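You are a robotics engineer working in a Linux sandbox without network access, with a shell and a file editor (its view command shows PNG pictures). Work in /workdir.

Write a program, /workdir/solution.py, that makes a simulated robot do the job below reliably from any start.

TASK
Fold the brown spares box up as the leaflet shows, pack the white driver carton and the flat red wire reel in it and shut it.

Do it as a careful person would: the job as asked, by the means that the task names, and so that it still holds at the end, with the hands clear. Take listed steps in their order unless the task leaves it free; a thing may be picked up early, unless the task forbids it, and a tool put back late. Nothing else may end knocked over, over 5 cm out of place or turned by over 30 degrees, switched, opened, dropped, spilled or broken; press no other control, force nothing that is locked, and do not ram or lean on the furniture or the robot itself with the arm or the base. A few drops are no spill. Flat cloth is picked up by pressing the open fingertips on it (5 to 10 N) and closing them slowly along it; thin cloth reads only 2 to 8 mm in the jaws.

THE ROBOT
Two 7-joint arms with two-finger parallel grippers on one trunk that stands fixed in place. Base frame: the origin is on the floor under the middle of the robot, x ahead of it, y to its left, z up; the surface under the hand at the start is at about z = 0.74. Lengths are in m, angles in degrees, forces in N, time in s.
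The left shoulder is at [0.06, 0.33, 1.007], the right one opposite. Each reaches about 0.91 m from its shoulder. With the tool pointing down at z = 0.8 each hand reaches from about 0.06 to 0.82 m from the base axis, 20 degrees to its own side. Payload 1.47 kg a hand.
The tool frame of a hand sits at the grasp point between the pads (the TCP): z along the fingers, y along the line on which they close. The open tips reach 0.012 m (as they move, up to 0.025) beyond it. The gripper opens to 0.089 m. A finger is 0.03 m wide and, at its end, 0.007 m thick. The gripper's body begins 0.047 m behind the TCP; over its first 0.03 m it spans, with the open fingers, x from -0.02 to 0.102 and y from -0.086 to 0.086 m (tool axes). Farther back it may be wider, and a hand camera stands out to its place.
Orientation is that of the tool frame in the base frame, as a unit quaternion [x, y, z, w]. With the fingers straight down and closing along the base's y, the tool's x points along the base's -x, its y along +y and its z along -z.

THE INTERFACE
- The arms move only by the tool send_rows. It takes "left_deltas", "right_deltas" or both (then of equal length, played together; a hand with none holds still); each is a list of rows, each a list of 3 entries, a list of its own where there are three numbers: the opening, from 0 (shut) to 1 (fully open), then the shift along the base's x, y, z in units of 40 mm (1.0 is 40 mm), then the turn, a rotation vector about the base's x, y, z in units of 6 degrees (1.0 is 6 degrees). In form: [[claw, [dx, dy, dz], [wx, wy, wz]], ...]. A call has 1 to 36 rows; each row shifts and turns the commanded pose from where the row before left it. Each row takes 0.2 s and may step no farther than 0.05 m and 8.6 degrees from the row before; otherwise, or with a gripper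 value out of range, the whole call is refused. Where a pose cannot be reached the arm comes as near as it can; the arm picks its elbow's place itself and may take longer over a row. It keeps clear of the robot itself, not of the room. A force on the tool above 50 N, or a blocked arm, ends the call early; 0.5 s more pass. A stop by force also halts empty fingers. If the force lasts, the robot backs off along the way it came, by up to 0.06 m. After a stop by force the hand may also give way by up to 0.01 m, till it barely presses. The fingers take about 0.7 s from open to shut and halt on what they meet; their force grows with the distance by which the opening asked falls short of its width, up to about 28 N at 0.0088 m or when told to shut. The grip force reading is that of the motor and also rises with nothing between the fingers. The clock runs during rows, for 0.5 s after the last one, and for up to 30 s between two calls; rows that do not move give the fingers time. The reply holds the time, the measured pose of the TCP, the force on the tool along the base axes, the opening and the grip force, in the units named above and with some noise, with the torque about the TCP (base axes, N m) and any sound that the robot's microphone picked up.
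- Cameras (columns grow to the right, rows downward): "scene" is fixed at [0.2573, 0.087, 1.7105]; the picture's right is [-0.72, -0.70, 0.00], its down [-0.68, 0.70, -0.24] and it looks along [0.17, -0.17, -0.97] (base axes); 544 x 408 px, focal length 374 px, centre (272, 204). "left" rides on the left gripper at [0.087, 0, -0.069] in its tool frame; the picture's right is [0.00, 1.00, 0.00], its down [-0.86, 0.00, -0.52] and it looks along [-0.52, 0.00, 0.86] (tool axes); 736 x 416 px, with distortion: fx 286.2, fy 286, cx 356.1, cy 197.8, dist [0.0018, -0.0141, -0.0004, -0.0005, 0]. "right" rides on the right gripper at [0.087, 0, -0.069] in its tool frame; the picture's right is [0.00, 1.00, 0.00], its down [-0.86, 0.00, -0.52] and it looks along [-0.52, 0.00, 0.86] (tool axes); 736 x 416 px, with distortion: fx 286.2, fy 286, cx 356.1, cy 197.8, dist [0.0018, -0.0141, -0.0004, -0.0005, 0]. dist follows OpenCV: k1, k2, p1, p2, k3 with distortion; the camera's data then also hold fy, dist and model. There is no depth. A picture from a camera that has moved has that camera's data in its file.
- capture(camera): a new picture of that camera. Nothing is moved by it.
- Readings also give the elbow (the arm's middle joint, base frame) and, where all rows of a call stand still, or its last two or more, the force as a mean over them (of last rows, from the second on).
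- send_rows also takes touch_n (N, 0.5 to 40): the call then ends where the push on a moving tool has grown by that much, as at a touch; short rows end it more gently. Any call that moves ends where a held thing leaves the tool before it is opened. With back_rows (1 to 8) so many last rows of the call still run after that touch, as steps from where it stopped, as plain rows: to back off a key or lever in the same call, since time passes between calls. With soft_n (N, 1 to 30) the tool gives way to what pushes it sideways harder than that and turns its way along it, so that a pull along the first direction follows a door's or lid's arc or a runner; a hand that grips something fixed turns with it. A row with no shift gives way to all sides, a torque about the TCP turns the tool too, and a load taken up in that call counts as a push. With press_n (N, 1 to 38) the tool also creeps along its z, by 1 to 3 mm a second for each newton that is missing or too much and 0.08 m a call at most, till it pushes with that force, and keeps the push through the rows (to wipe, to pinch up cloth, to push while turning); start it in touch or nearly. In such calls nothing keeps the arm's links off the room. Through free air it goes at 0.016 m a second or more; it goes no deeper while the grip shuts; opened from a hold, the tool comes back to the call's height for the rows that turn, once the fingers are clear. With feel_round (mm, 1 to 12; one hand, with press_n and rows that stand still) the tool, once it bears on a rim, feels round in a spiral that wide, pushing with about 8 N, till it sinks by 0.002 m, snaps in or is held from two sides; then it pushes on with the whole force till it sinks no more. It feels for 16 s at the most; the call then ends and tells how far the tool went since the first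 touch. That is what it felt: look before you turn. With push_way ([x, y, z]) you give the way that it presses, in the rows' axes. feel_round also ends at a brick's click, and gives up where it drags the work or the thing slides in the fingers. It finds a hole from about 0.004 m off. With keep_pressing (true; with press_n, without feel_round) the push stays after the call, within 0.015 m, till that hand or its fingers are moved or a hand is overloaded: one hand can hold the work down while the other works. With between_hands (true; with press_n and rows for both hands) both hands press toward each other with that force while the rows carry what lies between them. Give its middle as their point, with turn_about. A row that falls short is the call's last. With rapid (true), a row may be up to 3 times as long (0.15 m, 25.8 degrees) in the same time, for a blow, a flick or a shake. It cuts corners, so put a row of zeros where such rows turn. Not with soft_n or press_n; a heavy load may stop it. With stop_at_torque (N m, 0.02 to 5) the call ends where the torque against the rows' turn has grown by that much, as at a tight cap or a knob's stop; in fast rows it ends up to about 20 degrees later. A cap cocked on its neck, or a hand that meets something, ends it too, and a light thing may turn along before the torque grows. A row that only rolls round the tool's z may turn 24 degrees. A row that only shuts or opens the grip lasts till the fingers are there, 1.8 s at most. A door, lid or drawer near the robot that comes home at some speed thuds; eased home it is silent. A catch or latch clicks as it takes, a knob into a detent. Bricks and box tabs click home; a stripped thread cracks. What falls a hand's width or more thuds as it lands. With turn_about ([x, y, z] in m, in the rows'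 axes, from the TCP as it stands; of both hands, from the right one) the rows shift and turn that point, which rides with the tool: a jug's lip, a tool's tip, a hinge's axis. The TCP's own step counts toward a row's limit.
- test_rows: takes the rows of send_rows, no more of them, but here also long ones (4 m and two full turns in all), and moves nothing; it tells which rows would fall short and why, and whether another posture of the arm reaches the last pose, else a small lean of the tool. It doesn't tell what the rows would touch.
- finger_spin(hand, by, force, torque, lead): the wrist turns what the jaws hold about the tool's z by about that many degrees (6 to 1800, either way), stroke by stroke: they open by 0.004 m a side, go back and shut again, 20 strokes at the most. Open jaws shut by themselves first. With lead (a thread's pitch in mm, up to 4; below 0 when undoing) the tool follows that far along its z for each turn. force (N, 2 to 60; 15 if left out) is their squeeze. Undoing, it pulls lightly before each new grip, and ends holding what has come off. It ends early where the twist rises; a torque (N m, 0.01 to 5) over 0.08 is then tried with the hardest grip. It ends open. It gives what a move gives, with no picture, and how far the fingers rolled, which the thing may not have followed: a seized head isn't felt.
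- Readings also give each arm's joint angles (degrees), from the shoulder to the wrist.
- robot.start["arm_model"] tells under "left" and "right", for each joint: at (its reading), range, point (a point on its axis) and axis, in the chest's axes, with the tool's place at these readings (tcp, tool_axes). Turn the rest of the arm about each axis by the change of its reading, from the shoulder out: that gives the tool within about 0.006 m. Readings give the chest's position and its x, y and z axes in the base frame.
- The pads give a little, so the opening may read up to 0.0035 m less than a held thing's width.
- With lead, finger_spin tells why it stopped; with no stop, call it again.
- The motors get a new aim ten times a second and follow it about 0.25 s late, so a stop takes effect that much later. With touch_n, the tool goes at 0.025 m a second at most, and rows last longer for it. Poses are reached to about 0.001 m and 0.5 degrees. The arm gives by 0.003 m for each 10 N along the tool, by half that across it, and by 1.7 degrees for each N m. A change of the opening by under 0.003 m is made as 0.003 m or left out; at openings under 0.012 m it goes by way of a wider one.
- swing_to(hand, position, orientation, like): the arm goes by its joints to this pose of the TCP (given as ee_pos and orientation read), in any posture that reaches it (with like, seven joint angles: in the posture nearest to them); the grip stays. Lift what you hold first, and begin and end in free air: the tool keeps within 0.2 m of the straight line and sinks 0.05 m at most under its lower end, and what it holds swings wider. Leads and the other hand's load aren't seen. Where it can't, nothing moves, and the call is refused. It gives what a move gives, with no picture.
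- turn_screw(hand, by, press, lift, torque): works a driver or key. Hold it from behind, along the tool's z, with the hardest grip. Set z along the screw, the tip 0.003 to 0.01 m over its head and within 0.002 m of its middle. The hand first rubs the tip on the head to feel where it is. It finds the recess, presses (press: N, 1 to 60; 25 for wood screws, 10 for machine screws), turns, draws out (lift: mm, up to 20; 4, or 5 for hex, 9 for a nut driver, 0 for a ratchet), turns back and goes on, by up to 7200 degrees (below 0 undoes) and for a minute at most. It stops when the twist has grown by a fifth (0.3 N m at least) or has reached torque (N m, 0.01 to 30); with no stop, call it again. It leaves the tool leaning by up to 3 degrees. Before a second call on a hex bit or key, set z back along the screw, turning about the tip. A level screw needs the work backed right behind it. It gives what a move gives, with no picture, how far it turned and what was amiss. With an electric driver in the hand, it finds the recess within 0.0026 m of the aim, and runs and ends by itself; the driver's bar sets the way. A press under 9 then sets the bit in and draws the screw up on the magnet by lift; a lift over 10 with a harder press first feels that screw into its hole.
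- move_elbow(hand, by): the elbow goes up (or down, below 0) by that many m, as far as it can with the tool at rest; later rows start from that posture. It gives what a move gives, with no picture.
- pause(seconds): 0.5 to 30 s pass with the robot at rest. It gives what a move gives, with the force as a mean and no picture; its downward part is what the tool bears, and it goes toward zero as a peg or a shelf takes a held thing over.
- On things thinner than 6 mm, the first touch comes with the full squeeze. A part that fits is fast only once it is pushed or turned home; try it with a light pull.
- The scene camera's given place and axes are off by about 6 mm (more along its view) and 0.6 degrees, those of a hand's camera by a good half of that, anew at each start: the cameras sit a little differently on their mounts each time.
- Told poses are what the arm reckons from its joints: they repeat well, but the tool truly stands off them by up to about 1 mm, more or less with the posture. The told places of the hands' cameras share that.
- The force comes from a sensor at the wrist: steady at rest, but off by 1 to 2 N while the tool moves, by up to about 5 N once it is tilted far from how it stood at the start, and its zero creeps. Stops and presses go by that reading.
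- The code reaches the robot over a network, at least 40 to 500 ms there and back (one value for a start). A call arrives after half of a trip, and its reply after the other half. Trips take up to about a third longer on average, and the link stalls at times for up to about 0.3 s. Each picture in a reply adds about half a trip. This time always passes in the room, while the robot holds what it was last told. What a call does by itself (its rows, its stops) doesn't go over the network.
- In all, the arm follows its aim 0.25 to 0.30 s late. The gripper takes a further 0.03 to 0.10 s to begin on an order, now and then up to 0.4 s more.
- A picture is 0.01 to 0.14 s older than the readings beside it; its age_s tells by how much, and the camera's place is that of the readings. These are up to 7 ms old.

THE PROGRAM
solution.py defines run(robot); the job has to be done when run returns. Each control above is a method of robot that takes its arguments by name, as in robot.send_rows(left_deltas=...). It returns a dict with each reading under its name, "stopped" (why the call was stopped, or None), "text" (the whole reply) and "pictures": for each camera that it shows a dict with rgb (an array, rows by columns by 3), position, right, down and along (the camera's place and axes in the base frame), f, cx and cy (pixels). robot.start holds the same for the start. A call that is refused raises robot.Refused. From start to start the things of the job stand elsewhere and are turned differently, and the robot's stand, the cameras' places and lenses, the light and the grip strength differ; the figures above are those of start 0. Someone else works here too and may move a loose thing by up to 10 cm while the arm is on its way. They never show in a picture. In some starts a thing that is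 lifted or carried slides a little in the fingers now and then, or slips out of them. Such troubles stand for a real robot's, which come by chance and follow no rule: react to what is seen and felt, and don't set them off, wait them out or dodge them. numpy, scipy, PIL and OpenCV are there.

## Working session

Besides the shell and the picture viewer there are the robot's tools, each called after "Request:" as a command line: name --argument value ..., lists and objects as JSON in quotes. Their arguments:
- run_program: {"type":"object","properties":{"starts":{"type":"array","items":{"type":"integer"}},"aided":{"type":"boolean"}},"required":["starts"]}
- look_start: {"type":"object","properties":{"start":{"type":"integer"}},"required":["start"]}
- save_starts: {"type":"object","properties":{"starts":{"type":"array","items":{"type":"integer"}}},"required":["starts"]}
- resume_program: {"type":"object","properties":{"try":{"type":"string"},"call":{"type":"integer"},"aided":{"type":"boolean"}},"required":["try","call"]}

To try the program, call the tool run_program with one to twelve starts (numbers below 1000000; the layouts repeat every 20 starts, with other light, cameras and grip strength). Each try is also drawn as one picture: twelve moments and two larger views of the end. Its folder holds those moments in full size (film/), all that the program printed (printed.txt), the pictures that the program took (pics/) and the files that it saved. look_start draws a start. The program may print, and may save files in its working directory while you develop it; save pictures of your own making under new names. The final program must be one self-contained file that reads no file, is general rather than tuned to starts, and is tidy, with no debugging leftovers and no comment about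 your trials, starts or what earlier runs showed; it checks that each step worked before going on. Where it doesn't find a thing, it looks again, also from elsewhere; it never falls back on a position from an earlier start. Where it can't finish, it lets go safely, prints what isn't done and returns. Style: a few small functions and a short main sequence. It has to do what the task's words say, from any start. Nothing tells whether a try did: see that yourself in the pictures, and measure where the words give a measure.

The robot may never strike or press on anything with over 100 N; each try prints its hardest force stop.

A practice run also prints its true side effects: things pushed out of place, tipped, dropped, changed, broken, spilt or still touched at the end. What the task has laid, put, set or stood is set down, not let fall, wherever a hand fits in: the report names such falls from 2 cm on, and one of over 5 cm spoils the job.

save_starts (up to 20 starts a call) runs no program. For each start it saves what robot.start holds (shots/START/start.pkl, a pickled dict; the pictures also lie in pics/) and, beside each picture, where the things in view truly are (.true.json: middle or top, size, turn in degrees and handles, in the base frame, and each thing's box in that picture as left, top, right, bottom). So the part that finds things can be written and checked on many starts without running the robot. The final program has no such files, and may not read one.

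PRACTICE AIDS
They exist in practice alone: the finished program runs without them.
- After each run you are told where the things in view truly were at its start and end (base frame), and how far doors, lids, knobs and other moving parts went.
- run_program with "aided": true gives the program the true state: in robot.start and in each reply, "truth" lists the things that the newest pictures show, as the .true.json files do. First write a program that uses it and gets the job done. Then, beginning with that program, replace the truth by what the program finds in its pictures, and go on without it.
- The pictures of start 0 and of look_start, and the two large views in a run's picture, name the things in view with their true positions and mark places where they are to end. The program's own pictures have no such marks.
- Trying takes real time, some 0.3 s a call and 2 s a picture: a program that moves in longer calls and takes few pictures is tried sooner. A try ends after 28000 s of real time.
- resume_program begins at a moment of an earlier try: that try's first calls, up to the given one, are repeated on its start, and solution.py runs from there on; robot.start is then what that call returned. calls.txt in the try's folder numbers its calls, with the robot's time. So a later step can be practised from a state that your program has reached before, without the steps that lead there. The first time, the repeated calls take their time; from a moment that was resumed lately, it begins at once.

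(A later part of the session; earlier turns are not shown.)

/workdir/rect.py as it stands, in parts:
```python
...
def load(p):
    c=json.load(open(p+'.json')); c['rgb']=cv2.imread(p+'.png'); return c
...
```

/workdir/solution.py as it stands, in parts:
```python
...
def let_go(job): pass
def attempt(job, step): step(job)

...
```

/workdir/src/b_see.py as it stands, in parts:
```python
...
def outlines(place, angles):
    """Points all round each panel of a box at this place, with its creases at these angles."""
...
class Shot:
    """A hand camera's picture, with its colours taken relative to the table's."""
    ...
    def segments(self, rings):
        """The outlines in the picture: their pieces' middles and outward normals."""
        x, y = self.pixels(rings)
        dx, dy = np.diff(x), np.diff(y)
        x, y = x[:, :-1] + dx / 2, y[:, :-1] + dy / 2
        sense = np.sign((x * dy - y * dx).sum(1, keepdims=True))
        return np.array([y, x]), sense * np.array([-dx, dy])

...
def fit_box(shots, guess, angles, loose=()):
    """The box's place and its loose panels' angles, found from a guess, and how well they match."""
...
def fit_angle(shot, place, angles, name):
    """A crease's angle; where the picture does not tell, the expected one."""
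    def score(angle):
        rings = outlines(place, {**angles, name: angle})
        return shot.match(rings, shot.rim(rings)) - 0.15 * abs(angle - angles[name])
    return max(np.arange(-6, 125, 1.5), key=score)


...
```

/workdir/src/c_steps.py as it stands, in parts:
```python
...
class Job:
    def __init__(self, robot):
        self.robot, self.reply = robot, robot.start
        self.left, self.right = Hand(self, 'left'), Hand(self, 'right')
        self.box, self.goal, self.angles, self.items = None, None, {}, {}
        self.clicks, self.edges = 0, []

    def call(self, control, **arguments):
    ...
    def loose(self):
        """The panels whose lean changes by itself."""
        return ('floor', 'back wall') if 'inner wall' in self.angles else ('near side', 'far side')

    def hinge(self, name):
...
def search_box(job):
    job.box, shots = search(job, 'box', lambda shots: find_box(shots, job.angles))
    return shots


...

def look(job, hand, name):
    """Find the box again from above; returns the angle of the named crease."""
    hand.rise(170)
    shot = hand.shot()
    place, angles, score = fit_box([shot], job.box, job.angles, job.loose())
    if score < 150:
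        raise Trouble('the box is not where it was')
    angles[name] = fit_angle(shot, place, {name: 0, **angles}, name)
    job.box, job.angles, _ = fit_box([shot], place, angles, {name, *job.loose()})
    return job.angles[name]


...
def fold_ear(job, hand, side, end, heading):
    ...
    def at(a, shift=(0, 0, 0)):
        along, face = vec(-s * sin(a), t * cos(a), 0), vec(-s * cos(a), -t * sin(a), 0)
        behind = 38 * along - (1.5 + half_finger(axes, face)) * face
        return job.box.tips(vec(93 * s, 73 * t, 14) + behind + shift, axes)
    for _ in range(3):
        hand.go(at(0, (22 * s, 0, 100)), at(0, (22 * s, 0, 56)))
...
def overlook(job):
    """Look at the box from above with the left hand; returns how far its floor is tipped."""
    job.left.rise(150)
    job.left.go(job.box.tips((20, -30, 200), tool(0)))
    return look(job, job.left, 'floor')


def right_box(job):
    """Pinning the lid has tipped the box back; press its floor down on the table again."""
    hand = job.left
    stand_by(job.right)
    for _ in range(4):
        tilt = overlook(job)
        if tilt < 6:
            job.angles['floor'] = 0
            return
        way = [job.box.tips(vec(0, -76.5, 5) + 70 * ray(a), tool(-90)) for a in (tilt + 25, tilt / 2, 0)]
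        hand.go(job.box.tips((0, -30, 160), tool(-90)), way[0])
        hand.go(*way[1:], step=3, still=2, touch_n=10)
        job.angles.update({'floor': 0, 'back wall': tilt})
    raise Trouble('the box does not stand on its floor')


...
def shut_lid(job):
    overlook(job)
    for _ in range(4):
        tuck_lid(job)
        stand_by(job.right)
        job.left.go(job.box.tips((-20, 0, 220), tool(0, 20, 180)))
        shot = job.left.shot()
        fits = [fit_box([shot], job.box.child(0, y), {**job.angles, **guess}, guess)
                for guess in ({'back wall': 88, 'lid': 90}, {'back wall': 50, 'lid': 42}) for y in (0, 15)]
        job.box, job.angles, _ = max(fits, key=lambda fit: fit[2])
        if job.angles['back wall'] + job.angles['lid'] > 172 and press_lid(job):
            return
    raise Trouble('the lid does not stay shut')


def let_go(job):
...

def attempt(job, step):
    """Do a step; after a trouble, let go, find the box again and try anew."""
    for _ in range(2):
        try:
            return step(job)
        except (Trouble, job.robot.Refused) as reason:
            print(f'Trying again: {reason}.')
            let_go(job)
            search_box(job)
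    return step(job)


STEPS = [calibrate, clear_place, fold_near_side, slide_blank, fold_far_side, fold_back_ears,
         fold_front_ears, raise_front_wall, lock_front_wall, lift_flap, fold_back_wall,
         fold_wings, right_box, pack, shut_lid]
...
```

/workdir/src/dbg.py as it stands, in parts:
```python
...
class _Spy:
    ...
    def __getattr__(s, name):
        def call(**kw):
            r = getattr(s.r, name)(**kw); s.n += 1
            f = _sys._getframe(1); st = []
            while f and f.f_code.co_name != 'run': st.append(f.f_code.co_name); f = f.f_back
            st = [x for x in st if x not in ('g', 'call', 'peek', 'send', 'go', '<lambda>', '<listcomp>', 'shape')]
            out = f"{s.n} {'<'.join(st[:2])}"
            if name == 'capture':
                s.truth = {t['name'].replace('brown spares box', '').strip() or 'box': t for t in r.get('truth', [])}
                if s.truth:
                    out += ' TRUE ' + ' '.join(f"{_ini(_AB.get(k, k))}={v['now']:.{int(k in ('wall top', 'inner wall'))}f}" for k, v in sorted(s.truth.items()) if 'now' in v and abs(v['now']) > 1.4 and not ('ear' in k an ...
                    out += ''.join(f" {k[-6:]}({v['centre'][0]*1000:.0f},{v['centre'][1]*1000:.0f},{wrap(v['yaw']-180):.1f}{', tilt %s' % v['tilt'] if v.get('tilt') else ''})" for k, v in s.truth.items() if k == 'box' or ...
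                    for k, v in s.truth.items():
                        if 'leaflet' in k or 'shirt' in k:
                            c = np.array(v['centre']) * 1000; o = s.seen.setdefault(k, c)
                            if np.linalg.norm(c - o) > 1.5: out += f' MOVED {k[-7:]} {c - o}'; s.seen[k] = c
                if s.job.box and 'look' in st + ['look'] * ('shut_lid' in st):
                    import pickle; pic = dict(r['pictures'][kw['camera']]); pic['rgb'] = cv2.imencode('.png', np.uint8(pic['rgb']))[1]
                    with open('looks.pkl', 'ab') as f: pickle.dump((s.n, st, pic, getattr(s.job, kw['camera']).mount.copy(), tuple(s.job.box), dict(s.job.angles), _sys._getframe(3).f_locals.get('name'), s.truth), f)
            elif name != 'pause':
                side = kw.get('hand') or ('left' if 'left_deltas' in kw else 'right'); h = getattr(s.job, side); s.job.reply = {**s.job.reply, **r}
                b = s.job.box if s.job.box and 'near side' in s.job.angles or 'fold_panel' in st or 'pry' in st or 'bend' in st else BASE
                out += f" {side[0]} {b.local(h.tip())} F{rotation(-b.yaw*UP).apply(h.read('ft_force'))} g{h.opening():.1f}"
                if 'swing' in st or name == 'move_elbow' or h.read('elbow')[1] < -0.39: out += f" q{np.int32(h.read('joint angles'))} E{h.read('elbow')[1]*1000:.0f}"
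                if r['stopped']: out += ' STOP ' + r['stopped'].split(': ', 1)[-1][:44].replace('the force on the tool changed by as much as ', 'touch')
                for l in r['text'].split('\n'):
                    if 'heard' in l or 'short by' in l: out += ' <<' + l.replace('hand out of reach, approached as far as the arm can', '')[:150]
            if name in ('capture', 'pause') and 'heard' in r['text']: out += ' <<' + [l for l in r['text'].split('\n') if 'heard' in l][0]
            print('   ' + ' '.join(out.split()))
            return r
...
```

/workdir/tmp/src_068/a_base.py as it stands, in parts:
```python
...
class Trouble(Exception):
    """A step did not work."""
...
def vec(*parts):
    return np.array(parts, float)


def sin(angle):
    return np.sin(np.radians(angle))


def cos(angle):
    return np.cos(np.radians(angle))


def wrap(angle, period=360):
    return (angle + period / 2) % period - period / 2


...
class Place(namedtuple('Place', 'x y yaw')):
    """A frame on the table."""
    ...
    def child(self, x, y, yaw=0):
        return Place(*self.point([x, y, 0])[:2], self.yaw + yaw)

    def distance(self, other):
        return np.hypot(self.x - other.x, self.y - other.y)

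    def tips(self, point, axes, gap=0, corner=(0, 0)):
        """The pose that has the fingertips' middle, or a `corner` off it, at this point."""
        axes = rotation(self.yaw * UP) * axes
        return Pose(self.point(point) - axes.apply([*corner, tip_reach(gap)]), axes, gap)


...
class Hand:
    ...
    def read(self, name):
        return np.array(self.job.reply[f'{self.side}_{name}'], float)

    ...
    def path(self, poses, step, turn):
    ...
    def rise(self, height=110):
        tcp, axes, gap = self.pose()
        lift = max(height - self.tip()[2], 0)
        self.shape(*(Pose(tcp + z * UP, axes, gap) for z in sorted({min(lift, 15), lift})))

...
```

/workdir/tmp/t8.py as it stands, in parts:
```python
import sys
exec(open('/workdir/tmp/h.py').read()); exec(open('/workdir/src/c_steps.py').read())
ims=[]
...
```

```bash
cd /workdir && python3 - <<'E'
p='src/c_steps.py'; s=open(p).read()
def rep(a,b):
    global s
    assert s.count(a)==1,a
    s=s.replace(a,b)
rep("""        return job.box.tips(vec(93 * s, 73 * t, 14) + behind + shift, axes)
""","""        height = np.interp(a, (0, 105, 162), (16, 25, 14))  # rising keeps the ear off the floor
        return job.box.tips(vec(93 * s, 73 * t, height) + behind + shift, axes)
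""")
rep("""    for _ in range(2):
        try:
            return step(job)
        except (Trouble, job.robot.Refused) as reason:
            print(f'Trying again: {reason}.')
            let_go(job)
            search_box(job)
    return step(job)
""","""    for count in range(4):
        try:
            if count:
                let_go(job)
                search_box(job)
            step(job)
            return True
        except (Trouble, job.robot.Refused) as reason:
            print(f'Trouble: {reason}.')
    return False
""")
rep("""        try:
            attempt(job, step)
        except (Trouble, robot.Refused) as reason:
            left_over = ', '.join(later.__name__.replace('_', ' ') for later in STEPS[index:])
            print(f'Stopped: {reason}. Not done: {left_over}.')
            break
""","""        if not attempt(job, step):
            print('Not done:', ', '.join(later.__name__.replace('_', ' ') for later in STEPS[index:]))
            break
""")
open(p,'w').write(s)
E
sed -i 's/Stopped|Trying|/Not done|Trouble|/' sm; sed -i 's/def attempt(job, step): step(job)/def attempt(job, step): step(job); return True/' ex
./lg 070_start711 . 900 | sed -n '/#STEP 12/,/#STEP 14/p' | grep -v -E 'rise<' | cut -c1-170 | head -30; ./lg 070_start607 . 900 | sed -n '/#STEP 8/,/#STEP 9/p' | cut -c1-150
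```

```text
#STEP 12 right_box 487
489 stand_by<right_box r [ 16.9 -425.3 230.9] F[-0.4 -1.3 -1.1] g0.0
492 overlook<right_box l [ 19.6 -30.2 200.7] F[ 0.3 -0. -0.3] g0.0
494 shot<look l [ 19.7 -30.8 200.8] F[ 0.3 -0.2 -0.3] g0.0
495 shot<look TRUE bw=28 fw=90 iw=90.0 fw=88 fs=89 l=2 fl=62 ns=89 wt=89.2 box(402,96,1.0)
* fit_box (404.4,103.6,-0.7) 522 f=26
* fit_angle floor 19.5
* fit_box (402.4,97.0,0.2) 881 f=2
#STEP 13 pack 495
497 sight<put l [-71.2 226.8 129.7] F[-0.2 -0.2 0.1] g84.8
498 shot<sight l [-71. 226.5 129.8] F[-0.2 -0.1 -0.1] g84.8
499 shot<sight TRUE fw=90 iw=90.0 fw=88 fs=89 l=2 fl=62 nw=86 ns=89 wt=89.2 box(402,96,1.0) carton(330,324,-180.0) e reel(329,441,85.0)
* sight carton (329.5,324.7,0.0)
500 carry<put l [-72.2 228.8 79. ] F[ 0.1 -0. 0.2] g84.8
501 feel<carry l [-72. 228.9 11.9] F[ 0.5 -0.3 -0.1] g84.8
502 grip<carry l [-71.8 228.8 3.5] F[ 0.3 -0.2 0.5] g51.2
503 carry<put l [-72.7 227.9 25.8] F[ 0.3 -0.3 -0.4] g51.2
504 carry<put l [-35.1 150.6 25.7] F[ 0.2 -0. -0.5] g51.2
505 carry<put l [-34.6 148.7 75.8] F[ 0.3 -0.2 -0.5] g51.2
506 carry<put l [-34.4 0.5 76.5] F[-0. -0.1 -0.3] g51.2
507 feel<lower l [-35.6 0.6 21.3] F[ 0.2 -0.2 -0.3] g51.2
508 feel<carry l [-34.9 0.2 7. ] F[ 0.2 -0.3 0.5] g51.2 STOP touch
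509 grip<carry l [-35.9 0.3 10.5] F[ 0.3 -0.1 0. ] g68.4
512 sight<put l [-35. -0.3 129.6] F[ 0.1 -0.2 -0.4] g84.4
513 shot<sight l [-35. -0.3 129.6] F[-0. -0.2 -0.3] g84.4
514 shot<sight TRUE bw=28 fw=90 iw=90.0 fs=89 l=2 nw=86 ns=89 wt=89.2 box(403,96,1.0) carton(367,97,-180.0) e reel(329,441,85.0)
* sight carton (365.0,97.2,0.0)
516 sight<put l [-71.4 342.2 130.1] F[ 0.1 -0.4 -0.2] g84.4
517 shot<sight l [-71.3 342. 130.1] F[ 0.2 -0.2 0. ] g84.4
518 shot<sight TRUE fw=90 iw=90.0 fw=88 l=2 fl=62 nw=86 ns=89 wt=89.2 box(403,96,1.0) carton(367,97,-180.0) e reel(329,441,85.0)
#STEP 8 lock_front_wall 292
293 roll_inner_wall<lock_front_wall l [ 0.7 172.7 57.8] F[-0.8 0.7 -0.6] g48.4
294 roll_inner_wall<lock_front_wall l [ -0.2 107.6 58. ] F[-0.3 1.6 0.4] g48.0
295 roll_inner_wall<lock_front_wall l [-0.1 58.5 58.2] F[-0.6 2.9 2.6] g48.8
296 roll_inner_wall<lock_front_wall l [ 0.3 55.6 53.9] F[-1.1 0.7 2.3] g48.4
297 roll_inner_wall<lock_front_wall l [ 0.5 54.7 48.9] F[-0.9 0.5 3. ] g48.4
298 roll_inner_wall<lock_front_wall l [ 0.4 54.7 44.1] F[-3.6 3. 13.3] g48.8
299 roll_inner_wall<lock_front_wall l [ 0.2 56.4 31.6] F[0.3 0.2 0.3] g45.6 STOP the held thing left the tool; the commanded
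300 roll_inner_wall<lock_front_wall l [ 0.4 56. 30.9] F[-1.1 2.4 2.8] g46.0
301 roll_inner_wall<lock_front_wall l [ 0.6 58.8 24.5] F[-1.3 1. 3.2] g40.8
302 roll_inner_wall<lock_front_wall l [ 1. 63.5 18.9] F[-0.4 2.7 3.6] g31.6
303 roll_inner_wall<lock_front_wall l [ 0.8 66.6 17. ] F[-1.6 3.2 6.1] g24.8
304 squeeze_inner_wall<lock_front_wall l [ 0.1 66.1 14. ] F[-0.1 4.4 2.2] g32.0
305 squeeze_inner_wall<lock_front_wall l [ 0.1 68.9 13.8] F[-0.1 6.6 1.7] g25.2
306 squeeze_inner_wall<lock_front_wall l [ 0.4 71.2 16.3] F[ 1.8 0.7 -1. ] g15.6
307 grip<squeeze_inner_wall l [ 0.3 69.4 17.4] F[-0.9 -1.8 -1.4] g22.0
308 squeeze_inner_wall<lock_front_wall l [ 0.3 68.3 15.7] F[-1.8 1.7 0.8] g22.4
309 squeeze_inner_wall<lock_front_wall l [ 0.3 73. 15.9] F[-0.5 -1. 1.7] g12.8
310 squeeze_inner_wall<lock_front_wall l [ 0.5 72.7 13.9] F[-1.8 5.4 1.9] g19.2
311 squeeze_inner_wall<lock_front_wall l [ 0. 75.8 13.9] F[0.6 6.8 0.1] g12.8
312 squeeze_inner_wall<lock_front_wall l [ 0.6 71.7 15.2] F[ 1.6 -9.6 -0.6] g16.0
313 grip<squeeze_inner_wall l [ 0.2 71.9 14.8] F[ 0.4 -1.2 -0.9] g22.0 <<left : row 1 (row 1: the arm can't take that pose from this posture; short by
314 squeeze_inner_wall<lock_front_wall l [ 0.5 70.1 15.4] F[-0.6 2.2 -1.6] g22.8
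315 squeeze_inner_wall<lock_front_wall l [ 0.4 75.2 16. ] F[-0.4 3.4 -1.1] g10.0
316 grip<seat_tabs l [ 0.3 74.6 15.4] F[-0.2 -0. -0.6] g23.6
317 seat_tabs<lock_front_wall l [ 0.6 74.4 81. ] F[-0.1 0.2 -1. ] g23.6
318 seat_tabs<lock_front_wall l [-0.4 72.8 70.9] F[-0.3 0.5 -1. ] g0.0
319 feel<seat_tabs l [-0.3 72.9 58.8] F[-0.3 0.2 -0.5] g0.0 STOP touch
320 seat_tabs<lock_front_wall l [ 0.2 71.2 57.1] F[-9.8 5.2 24.3] g0.0 <<heard: click, click
321 rise<seat_tabs l [ 0.1 71.4 72. ] F[-0.2 0.5 -1.3] g0.0
322 rise<seat_tabs l [ 0.4 71.2 81. ] F[-0.6 0.3 -1. ] g0.0
#STEP 9 lift_flap 322
```

```bash
cd /workdir && cat tmp/h.py | head -30; ls runs/*/looks.pkl | wc -l; cat > tmp/t9.py <<'E'
import sys,glob,pickle,cv2,numpy as np
sys.path.insert(0,'/workdir')
exec(''.join(open(f'/workdir/src/{f}.py').read() for f in ('a_base','b_see','c_steps')))
def loads(p):
    with open(p,'rb') as f:
        while 1:
            try: yield pickle.load(f)
            except EOFError: return
for p in sorted(glob.glob('/workdir/runs/06[38]*/looks.pkl')+glob.glob('/workdir/runs/070*/looks.pkl')):
    for n,st,pic,mount,box,angles,name,truth in loads(p):
        if 'overlook' not in st: continue
        pic=dict(pic); pic['rgb']=cv2.imdecode(pic['rgb'],1)
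        shot=Shot(pic,mount); box=Place(*box)
        fits=[fit_box([shot],box,{**angles,**g},g) for g in ({'floor':26,'back wall':0},{'floor':0,'back wall':26})]
        t=truth.get('box',{})
        print(p.split('/')[-2],n,st[-2][:5],'true',np.round(np.array(t.get('centre',[0,0]))[:2]*1000),t.get('tilt'),round(wrap(t.get('yaw',0)-180),1),' | '.join(f"({f[0].x:.0f},{f[0].y:.0f},{f[0].yaw:.1f}) f{f[1]['floor']:.0f} b{f[1]['back wall']:.0f} {f[2]:.0f}" for f in fits))
E
python3 tmp/t9.py
```

```text
import json,glob,os
exec(open('/workdir/src/a_base.py').read()+open('/workdir/src/b_see.py').read())
np.set_printoptions(precision=1,suppress=True,linewidth=200)
def pic(run,n):
    f=glob.glob(f'/workdir/runs/{run}/pics/{n:03d}_*.png')[0]; c=json.load(open(f[:-4]+'.json')); c['rgb']=cv2.imread(f)[:,:,::-1].copy(); return c
def pics(run): return sorted(int(os.path.basename(f).split('_')[0]) for f in glob.glob(f'/workdir/runs/{run}/pics/*.png'))
def draw(shot,rings):
    im=shot.picture['rgb'][:,:,::-1].copy(); x,y=shot.pixels(rings)
    for a,b in zip(x,y): cv2.polylines(im,[np.int32(np.c_[a,b]*16)],False,(255,0,0),1,cv2.LINE_AA,4)
    return im
def top(m): return np.ascontiguousarray(np.swapaxes(m,0,1)[::-1,::-1])
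26
063_start11 524 right true [405. 100.] 0 1.0 (408,109,-0.3) f24 b0 721 | (407,101,0.7) f0 b29 1356
063_start11 532 right true [405. 100.] 0 1.0 (409,111,-0.5) f23 b0 792 | (407,100,0.8) f0 b29 1327
063_start11 576 shut_ true [405. 100.] 0 1.0 (409,111,-0.4) f24 b0 780 | (407,100,0.8) f0 b29 1338
063_start2 511 right true [440.  83.] 26 0.0 (441,93,0.2) f27 b0 1156 | (439,82,1.0) f0 b2 698
063_start2 519 right true [440.  92.] 0 0.0 (441,101,-1.0) f24 b0 433 | (441,94,0.1) f0 b30 1213
063_start2 563 shut_ true [440.  92.] 0 0.0 (443,103,-0.8) f24 b0 581 | (441,94,0.1) f0 b30 1203
063_start4 498 right true [402.  64.] 27 1.0 (404,71,0.4) f28 b0 1299 | (402,60,1.2) f0 b2 790
063_start4 506 right true [402.  74.] 0 1.0 (405,79,-1.3) f24 b0 517 | (404,72,0.5) f0 b29 1436
063_start4 550 shut_ true [402.  74.] 0 1.0 (405,80,-1.2) f24 b0 602 | (404,72,0.4) f0 b29 1419
063_start6 500 right true [396.  83.] 27 1.0 (396,94,1.2) f28 b0 1247 | (394,82,2.0) f0 b1 718
063_start6 508 right true [395.  92.] 0 1.0 (397,105,0.0) f23 b0 677 | (395,95,1.3) f0 b29 1318
063_start6 552 shut_ true [395.  92.] 0 1.0 (397,105,-0.0) f23 b0 681 | (395,94,1.2) f0 b29 1299
063_start8 508 right true [368.  93.] 0 0.0 (374,105,-1.2) f24 b0 732 | (372,95,0.3) f0 b28 1332
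063_start8 516 right true [368.  93.] 0 0.0 (374,105,-1.4) f22 b0 696 | (372,95,0.3) f0 b28 1258
063_start8 560 shut_ true [368.  93.] 0 0.0 (373,104,-1.3) f23 b0 651 | (372,94,0.3) f0 b28 1307
068_start10 438 right true [398.  85.] 28 0.0 (400,93,0.0) f29 b0 1351 | (398,81,0.7) f0 b4 825
068_start10 446 right true [398.  95.] 0 0.0 (401,103,-1.4) f24 b0 649 | (399,94,0.0) f0 b29 1436
068_start10 490 shut_ true [398.  95.] 0 0.0 (401,104,-1.4) f23 b0 690 | (399,94,0.1) f0 b29 1438
068_start12 453 right true [453.  92.] 0 0.0 (455,92,-1.5) f2 b0 562 | (455,93,-0.5) f0 b29 1347
068_start12 461 right true [453.  92.] 0 0.0 (457,104,-2.0) f22 b0 745 | (455,94,-0.5) f0 b30 1309
068_start12 505 shut_ true [453.  92.] 0 0.0 (457,103,-1.8) f24 b0 784 | (456,93,-0.5) f0 b29 1359
068_start13 438 right true [386.  93.] 0 0.0 (388,89,-0.8) f2 b0 572 | (388,92,0.4) f0 b28 1352
068_start13 446 right true [386.  93.] 0 0.0 (390,103,-1.4) f22 b0 712 | (388,92,0.4) f0 b28 1318
068_start13 490 shut_ true [386.  93.] 0 0.0 (389,101,-1.2) f23 b0 613 | (388,92,0.4) f0 b28 1338
068_start5 482 right true [381.  72.] 27 0.0 (380,82,-0.2) f29 b0 1321 | (378,71,0.6) f0 b2 790
068_start5 490 right true [381.  81.] 0 0.0 (382,92,-1.8) f23 b0 662 | (380,83,-0.1) f0 b29 1354
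068_start5 547 shut_ true [381.  81.] 0 0.0 (382,93,-1.5) f23 b0 762 | (380,83,-0.1) f0 b29 1358
068_start9 442 right true [442.  95.] 0 0.0 (443,103,-1.6) f24 b0 379 | (443,98,0.2) f0 b29 1359
068_start9 450 right true [442.  95.] 0 0.0 (444,109,-1.1) f29 b0 752 | (442,98,0.2) f0 b29 1331
068_start9 494 shut_ true [442.  95.] 0 0.0 (444,108,-1.0) f26 b0 767 | (442,98,0.2) f0 b29 1352
070_start214 461 right true [407. 102.] 0 0.0 (409,111,-0.9) f24 b0 652 | (407,102,-0.0) f0 b29 1434
070_start214 469 right true [407. 102.] 0 0.0 (409,113,-1.4) f23 b0 767 | (408,102,-0.0) f0 b29 1396
070_start214 513 shut_ true [407. 102.] 0 0.0 (408,112,-1.6) f24 b0 677 | (408,102,-0.1) f0 b29 1426
070_start315 478 right true [398.  96.] 0 2.0 (399,105,-0.4) f24 b0 669 | (398,96,1.3) f0 b27 1243
070_start315 486 right true [398.  96.] 0 2.0 (399,107,-0.2) f22 b0 733 | (397,96,1.3) f0 b28 1354
070_start315 530 shut_ true [398.  96.] 0 2.0 (398,105,-0.1) f24 b0 698 | (397,96,1.4) f0 b28 1394
070_start417 487 right true [440.  70.] 26 0.0 (441,78,-0.7) f26 b0 961 | (441,69,0.2) f0 b16 609
070_start417 495 right true [440.  78.] 0 0.0 (440,81,-1.0) f25 b0 454 | (440,79,-0.5) f0 b26 957
070_start417 539 shut_ true [440.  78.] 0 0.0 (441,91,-1.3) f29 b0 751 | (440,80,-0.5) f0 b28 1136
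070_start607 465 right true [378.  84.] 28 0.0 (379,93,0.5) f29 b0 1368 | (378,82,1.0) f0 b2 918
070_start607 473 right true [378.  94.] 0 0.0 (381,105,-0.7) f29 b0 798 | (379,94,0.6) f0 b31 1445
070_start607 517 shut_ true [378.  94.] 0 0.0 (381,105,-0.6) f29 b0 802 | (379,94,0.6) f0 b31 1433
070_start711 495 right true [402.  96.] 0 1.0 (404,108,-0.1) f24 b0 766 | (403,97,0.9) f0 b30 1421
070_start711 539 shut_ true [403.  96.] 0 1.0 (404,108,-0.1) f24 b0 774 | (403,97,0.9) f0 b29 1404
```

```bash
cd /workdir && for r in runs/05[79]* runs/06[38]* runs/070*; do echo $r $(sed -n '1,/#STEP 3/p' $r/printed.txt | grep -o -E 'box\([0-9,.-]*' | uniq | awk 'NR==1{print} {l=$0} END{print l}') '|' $(sed -n '1,/#STEP 2/p' $r/printed.txt | grep -o -E 'carton\([0-9,.-]*' | uniq) '|' $(sed -n '1,/#STEP 2/p' $r/printed.txt | grep -o -E 'reel\([0-9,.-]*' | uniq); done | sed 's/carton//g; s/reel//g; s/\.0//g' | cut -c6-200
```

```text
057_start0 box(463,-128,-11 box(438,16,0 | (403,142,75 (368,320,0 | (507,115,74 (369,435,88
057_start16 box(401,-145,1 box(365,-37,0 | (335,154,-67 (322,273,0 | (421,117,97 (323,389,121
057_start19 box(534,-297,25 box(466,4,-1 | (414,83,-38 (379,313,0 | (543,41,79 (398,429,79
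057_start7 box(408,-169,-16 box(370,9,-1 | (329,162,-14 (321,317,1 | (417,160,92 (383,80,99 (321,432,156
059_start0 box(463,-128,-11 box(473,-132,-11 | (403,142,75 (367,320,-1 | (507,115,74 (367,437,88
059_start1 box(452,-155,-5 box(463,-161,-4 | (385,108,-136 (340,305,-180 | (510,82,95 (341,422,107
059_start11 box(402,-114,-25 box(411,-120,-25 | (301,177,165 (326,325,-180 | (415,142,90 (327,441,107
059_start3 box(410,-131,1 box(434,-144,2 | (314,166,-62 (321,325,0 | (443,146,85 (322,441,94
059_start4 box(458,-166,8 box(481,-183,9 | (400,123,-68 (357,326,0 | (503,99,101 (375,441,115
063_start11 box(402,-114,-25 box(413,-121,-24 | (301,177,165 (330,332,-180 | (415,142,90 (331,449,107
063_start2 box(468,-173,-6 box(482,-183,-5 | (354,113,-119 (362,324,-180 | (468,126,107 (364,441,99
063_start4 box(458,-166,8 box(469,-170,8 | (400,123,-68 (326,305,0 | (503,99,101 (327,422,116
063_start6 box(413,-108,-20 box(424,-114,-19 | (335,160,-47 (321,325,0 | (447,158,98 (321,441,98
063_start8 box(418,-163,12 box(425,-167,12 | (311,187,-106 (319,324,-180 | (412,136,109 (317,441,134
068_start10 box(415,-68,-3 box(425,-72,-3 | (332,226,177 (323,325,-180 | (435,183,85 (323,441,109
068_start12 box(456,-31,-7 box(466,-34,-6 | (394,244,147 (374,325,-180 | (518,226,94 (374,441,102
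068_start13 box(410,-175,-13 box(421,-182,-12 | (315,125,-69 (333,325,0 | (452,123,68 (318,441,68
068_start5 box(400,-166,3 box(409,-171,4 | (301,95,-50 (321,313,0 | (426,161,91 (322,429,91
068_start9 box(452,-196,6 box(462,-201,6 | (394,100,35 (363,324,0 | (510,74,94 (366,440,107
070_start214 box(413,-205,-18 box(422,-212,-17 | (363,183,84 (334,333,0 | (469,170,123 (333,449,131
070_start315 box(404,-36,-2 box(413,-39,-1 | (330,243,11 (321,325,0 | (469,222,99 (445,255,99 (321,442,93
070_start417 box(452,-237,-11 box(462,-245,-10 | (363,65,-112 (364,309,-180 | (462,123,107 (364,425,76
070_start518 box(410,-123,11 box(418,-126,12 | (347,224,-8 (318,305,0 | (437,189,81 (318,421,98
070_start607 box(408,-169,-16 box(417,-176,-15 | (329,162,-14 (320,325,0 | (417,160,92 (320,442,94
070_start711 box(402,-114,-25 box(411,-120,-25 | (301,177,165 (330,324,-180 | (415,142,90 (486,108,85 (329,441,85
```

```bash
cd /workdir && python3 - <<'E'
p='src/c_steps.py'; s=open(p).read()
def rep(a,b):
    global s
    assert s.count(a)==1,a
    s=s.replace(a,b)
rep('''def look(job, hand, name):
    """Find the box again from above; returns the angle of the named crease."""
    hand.rise(170)
    shot = hand.shot()
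    place, angles, score = fit_box([shot], job.box, job.angles, job.loose())
    if score < 150:
        raise Trouble('the box is not where it was')
    angles[name] = fit_angle(shot, place, {name: 0, **angles}, name)
    job.box, job.angles, _ = fit_box([shot], place, angles, {name, *job.loose()})
    return job.angles[name]
''','''def refit(job, shot, guesses, shifts=(0,)):
    """Take over the box's best fit to the picture, from these guesses at its loose creases."""
    fits = [fit_box([shot], job.box.child(0, y), {**job.angles, **guess}, guess)
            for guess in guesses for y in shifts]
    place, angles, score = max(fits, key=lambda fit: fit[2])
    if score < 150:
        raise Trouble('the box is not where it was')
    job.box, job.angles = place, angles


def look(job, hand, name):
    """Find the box again from above; returns the angle of the named crease."""
    hand.rise(170)
    shot = hand.shot()
    refit(job, shot, [job.loose()])
    refit(job, shot, [{**job.loose(), name: fit_angle(shot, job.box, {name: 0, **job.angles}, name)}])
    return job.angles[name]
''')
rep('''        """The panels whose lean changes by itself."""
        return ('floor', 'back wall') if 'inner wall' in self.angles else ('near side', 'far side')
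''','''        """The angles of the panels whose lean changes by itself."""
        names = ('floor', 'back wall') if 'inner wall' in self.angles else ('near side', 'far side')
        return {name: self.angles.get(name, 0) for name in names}
''')
rep('''    return look(job, job.left, 'floor')
''','''    refit(job, job.left.shot(), [{'floor': 27, 'back wall': 0}, {'floor': 0, 'back wall': 28}])
    return job.angles['floor']
''')
rep('''            job.angles['floor'] = 0
            return
''','''            return
''')
rep('''        job.angles.update({'floor': 0, 'back wall': tilt})
''','')
rep('''        shot = job.left.shot()
        fits = [fit_box([shot], job.box.child(0, y), {**job.angles, **guess}, guess)
                for guess in ({'back wall': 88, 'lid': 90}, {'back wall': 50, 'lid': 42}) for y in (0, 15)]
        job.box, job.angles, _ = max(fits, key=lambda fit: fit[2])
''','''        refit(job, job.left.shot(), [{'back wall': 88, 'lid': 90}, {'back wall': 50, 'lid': 42}], (0, 15))
''')
open(p,'w').write(s)
E
cat > tmp/t10.py <<'E'
import sys,glob,pickle,cv2,numpy as np
from multiprocessing import Pool
exec(''.join(open(f'/workdir/src/{f}.py').read() for f in ('a_base','b_see','c_steps')))
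cv2.setNumThreads(1)
def loads(p):
    with open(p,'rb') as f:
        while 1:
            try: yield pickle.load(f)
            except EOFError: return
def visible(shot,rings):
    rim=shot.rim(rings); m,n=shot.segments(rings); h,w=shot.card.shape
    ok=rim&(m[0]>0)&(m[0]<h)&(m[1]>0)&(m[1]<w)
    return np.hypot(*n)[ok].sum()
def one(p):
    out=[]; rng=np.random.default_rng(1)
    for n,st,pic,mount,box,angles,name,truth in loads(p):
        if 'overlook' in st or 'shut_lid' in st: continue
        pic=dict(pic); pic['rgb']=cv2.imdecode(pic['rgb'],1)
        shot=Shot(pic,mount); box=Place(*box)
        loose=('floor', 'back wall') if 'inner wall' in angles else ('near side', 'far side')
        f=fit_box([shot],box,angles,loose); row=[name,p.split('/')[-2],n,f[2],visible(shot,outlines(*f[:2]))]
        a=rng.uniform(0,360); r=rng.uniform(30,100)
        g=fit_box([shot],box.child(r*cos(a),r*sin(a),rng.uniform(-10,10)),angles,loose)
        out.append(row+[g[0].distance(f[0]),g[2],visible(shot,outlines(*g[:2]))])
    return out
if __name__=='__main__':
    with Pool(4) as P: res=sum(P.map(one,sorted(glob.glob('/workdir/runs/068*/looks.pkl')+glob.glob('/workdir/runs/070*/looks.pkl'))),[])
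    pickle.dump(res,open('/workdir/tmp/t10.pkl','wb'))
    for name in dict.fromkeys(r[0] for r in res):
        R=[r for r in res if r[0]==name]; good=np.array([[r[3],r[3]/r[4]] for r in R]); bad=np.array([[r[6],r[6]/r[7]] for r in R if r[5]>8])
        print(f"{name:15s} n={len(R)} good score {good[:,0].min():.0f}..{good[:,0].max():.0f} share {good[:,1].min():.2f}..{good[:,1].max():.2f} | bad n={len(bad)} score {np.percentile(bad[:,0],[0,50,90,100]).round()} share {np.percentile(bad[:,1],[0,50,90,100]).round(2)}")
E
nproc; time OMP_NUM_THREADS=1 python3 tmp/t10.py
```

```text
2
near side       n=45 good score 532..661 share 0.58..0.72 | bad n=37 score [  9.  40. 150. 446.] share [0.01 0.04 0.17 0.46]
far side        n=22 good score 459..573 share 0.58..0.72 | bad n=11 score [ 67.  84.  92. 112.] share [0.07 0.09 0.1  0.12]
far back ear    n=13 good score 675..750 share 0.63..0.70 | bad n=13 score [ 95. 130. 136. 162.] share [0.09 0.11 0.12 0.13]
near back ear   n=11 good score 705..731 share 0.67..0.70 | bad n=11 score [ 60. 232. 236. 237.] share [0.06 0.23 0.24 0.24]
far front ear   n=11 good score 560..627 share 0.53..0.58 | bad n=11 score [ 46.  69. 208. 226.] share [0.04 0.06 0.21 0.22]
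near front ear  n=11 good score 735..771 share 0.62..0.65 | bad n=1 score [282. 282. 282. 282.] share [0.24 0.24 0.24 0.24]
wall top        n=22 good score 640..823 share 0.55..0.66 | bad n=14 score [  0. 211. 245. 258.] share [0.   0.2  0.22 0.23]
flap            n=43 good score 494..789 share 0.34..0.67 | bad n=34 score [  8.  49. 175. 364.] share [0.01 0.04 0.13 0.25]
near wing       n=23 good score 430..502 share 0.63..0.77 | bad n=22 score [  6.  39. 130. 230.] share [0.01 0.06 0.19 0.35]
far wing        n=21 good score 420..494 share 0.63..0.72 | bad n=16 score [ 73. 194. 215. 274.] share [0.07 0.2  0.31 0.37]
back wall       n=5 good score 655..718 share 0.58..0.63 | bad n=4 score [140. 230. 291. 312.] share [0.08 0.15 0.21 0.24]
real	1m52.031s
user	3m28.616s
sys	0m0.463s
```

```bash
cd /workdir && python3 - <<'E'
p='src/c_steps.py'; s=open(p).read()
def rep(a,b):
    global s
    assert s.count(a)==1,a
    s=s.replace(a,b)
rep("    if score < 150:\n","    if score < (150 if job.searched else 320):\n")
rep("        self.clicks, self.edges = 0, []\n","        self.clicks, self.edges, self.searched = 0, [], False\n")
rep("""        try:
            if count:
                let_go(job)""","""        job.searched = count > 0
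        try:
            if job.searched:
                let_go(job)""")
open(p,'w').write(s)
p='src/dbg.py'; s=open(p).read()
rep("""if s.job.box and 'look' in st + ['look'] * ('shut_lid' in st):""","""if s.job.box and {'look', 'overlook', 'shut_lid'} & set(st):""")
open(p,'w').write(s)
E
sed -n '/^def overlook/,$p' src/c_steps.py; ./bd
```

```text
def overlook(job):
    """Look at the box from above with the left hand; returns how far its floor is tipped."""
    job.left.rise(150)
    job.left.go(job.box.tips((20, -30, 200), tool(0)))
    refit(job, job.left.shot(), [{'floor': 27, 'back wall': 0}, {'floor': 0, 'back wall': 28}])
    return job.angles['floor']


def right_box(job):
    """Pinning the lid has tipped the box back; press its floor down on the table again."""
    hand = job.left
    stand_by(job.right)
    for _ in range(4):
        tilt = overlook(job)
        if tilt < 6:
            return
        way = [job.box.tips(vec(0, -76.5, 5) + 70 * ray(a), tool(-90)) for a in (tilt + 25, tilt / 2, 0)]
        hand.go(job.box.tips((0, -30, 160), tool(-90)), way[0])
        hand.go(*way[1:], step=3, still=2, touch_n=10)
    raise Trouble('the box does not stand on its floor')


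# ---------------------------------------------------------------- packing and shutting

def pack(job):
    for name, x in (('carton', -35), ('reel', 42)):
        put(job, name, job.box.child(x, 0), 76, 7)


def tuck_lid(job):
    """Push the lid over against the left hand, which then tucks the flap in."""
    left, right, hinge = job.left, job.right, vec(0, -76.5, 56.5)

    def front(point, lean):
        return job.box.tips(point, tool(90, lean), 30, (-15, 0))

    def on_lid(a, out=55, down=0):
        point = hinge + out * ray(a) + ray(a + 90) * (1.5 + max(0, 6 * sin(a - 35)))
        return behind_lid(job, point - down * UP, 60, 0)
    left.go(front((0, 100, 120), 30), front((0, 100, 35), 30))
    left.go(front((0, 78.5, 35), 30), step=5)
    raise_lid(job, 178, 90)
    right.shape(on_lid(75, 130), on_lid(72, 110), on_lid(72, 80), *map(on_lid, (70, 55, 45, 35, 25)),
                step=5, touch_n=15)
    crease = hinge + 143.5 * ray(26)
    left.go(front((0, 115, 45), 30), front((0, 115, 92), 10), step=20)
    left.go(*(front(crease + 46 * ray(a) - 10 * UP, 10) for a in range(-21, -70, -8)),
            front((0, 63, 66), 10), step=6, still=2)
    right.go(on_lid(25, down=16), step=1.5, touch_n=18, still=2)
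    left.go(front((0, 100, 80), 10), front((0, 150, 140), 10), step=10)
    right.go(on_lid(25, down=26.5), step=1.5, touch_n=15, still=2)
    right.shape(right.aim(job.box.way([0, -15, 25])), step=5)


def press_lid(job):
    """Press the tucked lid's front down level with the walls; true if it gets there."""
    def at(z):
        return job.box.tips((0, 45, z), tool(0))
    job.left.go(at(120), at(80))
    job.left.feel(at(57), 12)
    level = job.left.tip()[2] < 62
    job.left.rise()
    return level


def shut_lid(job):
    overlook(job)
    for _ in range(4):
        tuck_lid(job)
        stand_by(job.right)
        job.left.go(job.box.tips((-20, 0, 220), tool(0, 20, 180)))
        refit(job, job.left.shot(), [{'back wall': 88, 'lid': 90}, {'back wall': 50, 'lid': 42}], (0, 15))
        if job.angles['back wall'] + job.angles['lid'] > 172 and press_lid(job):
            return
    raise Trouble('the lid does not stay shut')


def let_go(job):
    for hand in (job.right, job.left):
        try:
            hand.grip(min(hand.opening() + 20, OPEN) if hand.opening() > 1 else 0)
            hand.rise(200)
        except (Trouble, job.robot.Refused):
            print(f'The {hand.side} hand could not be lifted clear.')


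def attempt(job, step):
    """Do a step; after a trouble, let go, find the box again and try anew."""
    for count in range(4):
        job.searched = count > 0
        try:
            if job.searched:
                let_go(job)
                search_box(job)
            step(job)
            return True
        except (Trouble, job.robot.Refused) as reason:
            print(f'Trouble: {reason}.')
    return False


STEPS = [calibrate, clear_place, fold_near_side, slide_blank, fold_far_side, fold_back_ears,
         fold_front_ears, raise_front_wall, lock_front_wall, lift_flap, fold_back_wall,
         fold_wings, right_box, pack, shut_lid]


def run(robot):
    job = Job(robot)
    for index, step in enumerate(STEPS):
        if not attempt(job, step):
            print('Not done:', ', '.join(later.__name__.replace('_', ' ') for later in STEPS[index:]))
            break
    else:
        print('The box is folded, packed and shut.')
    let_go(job)
```

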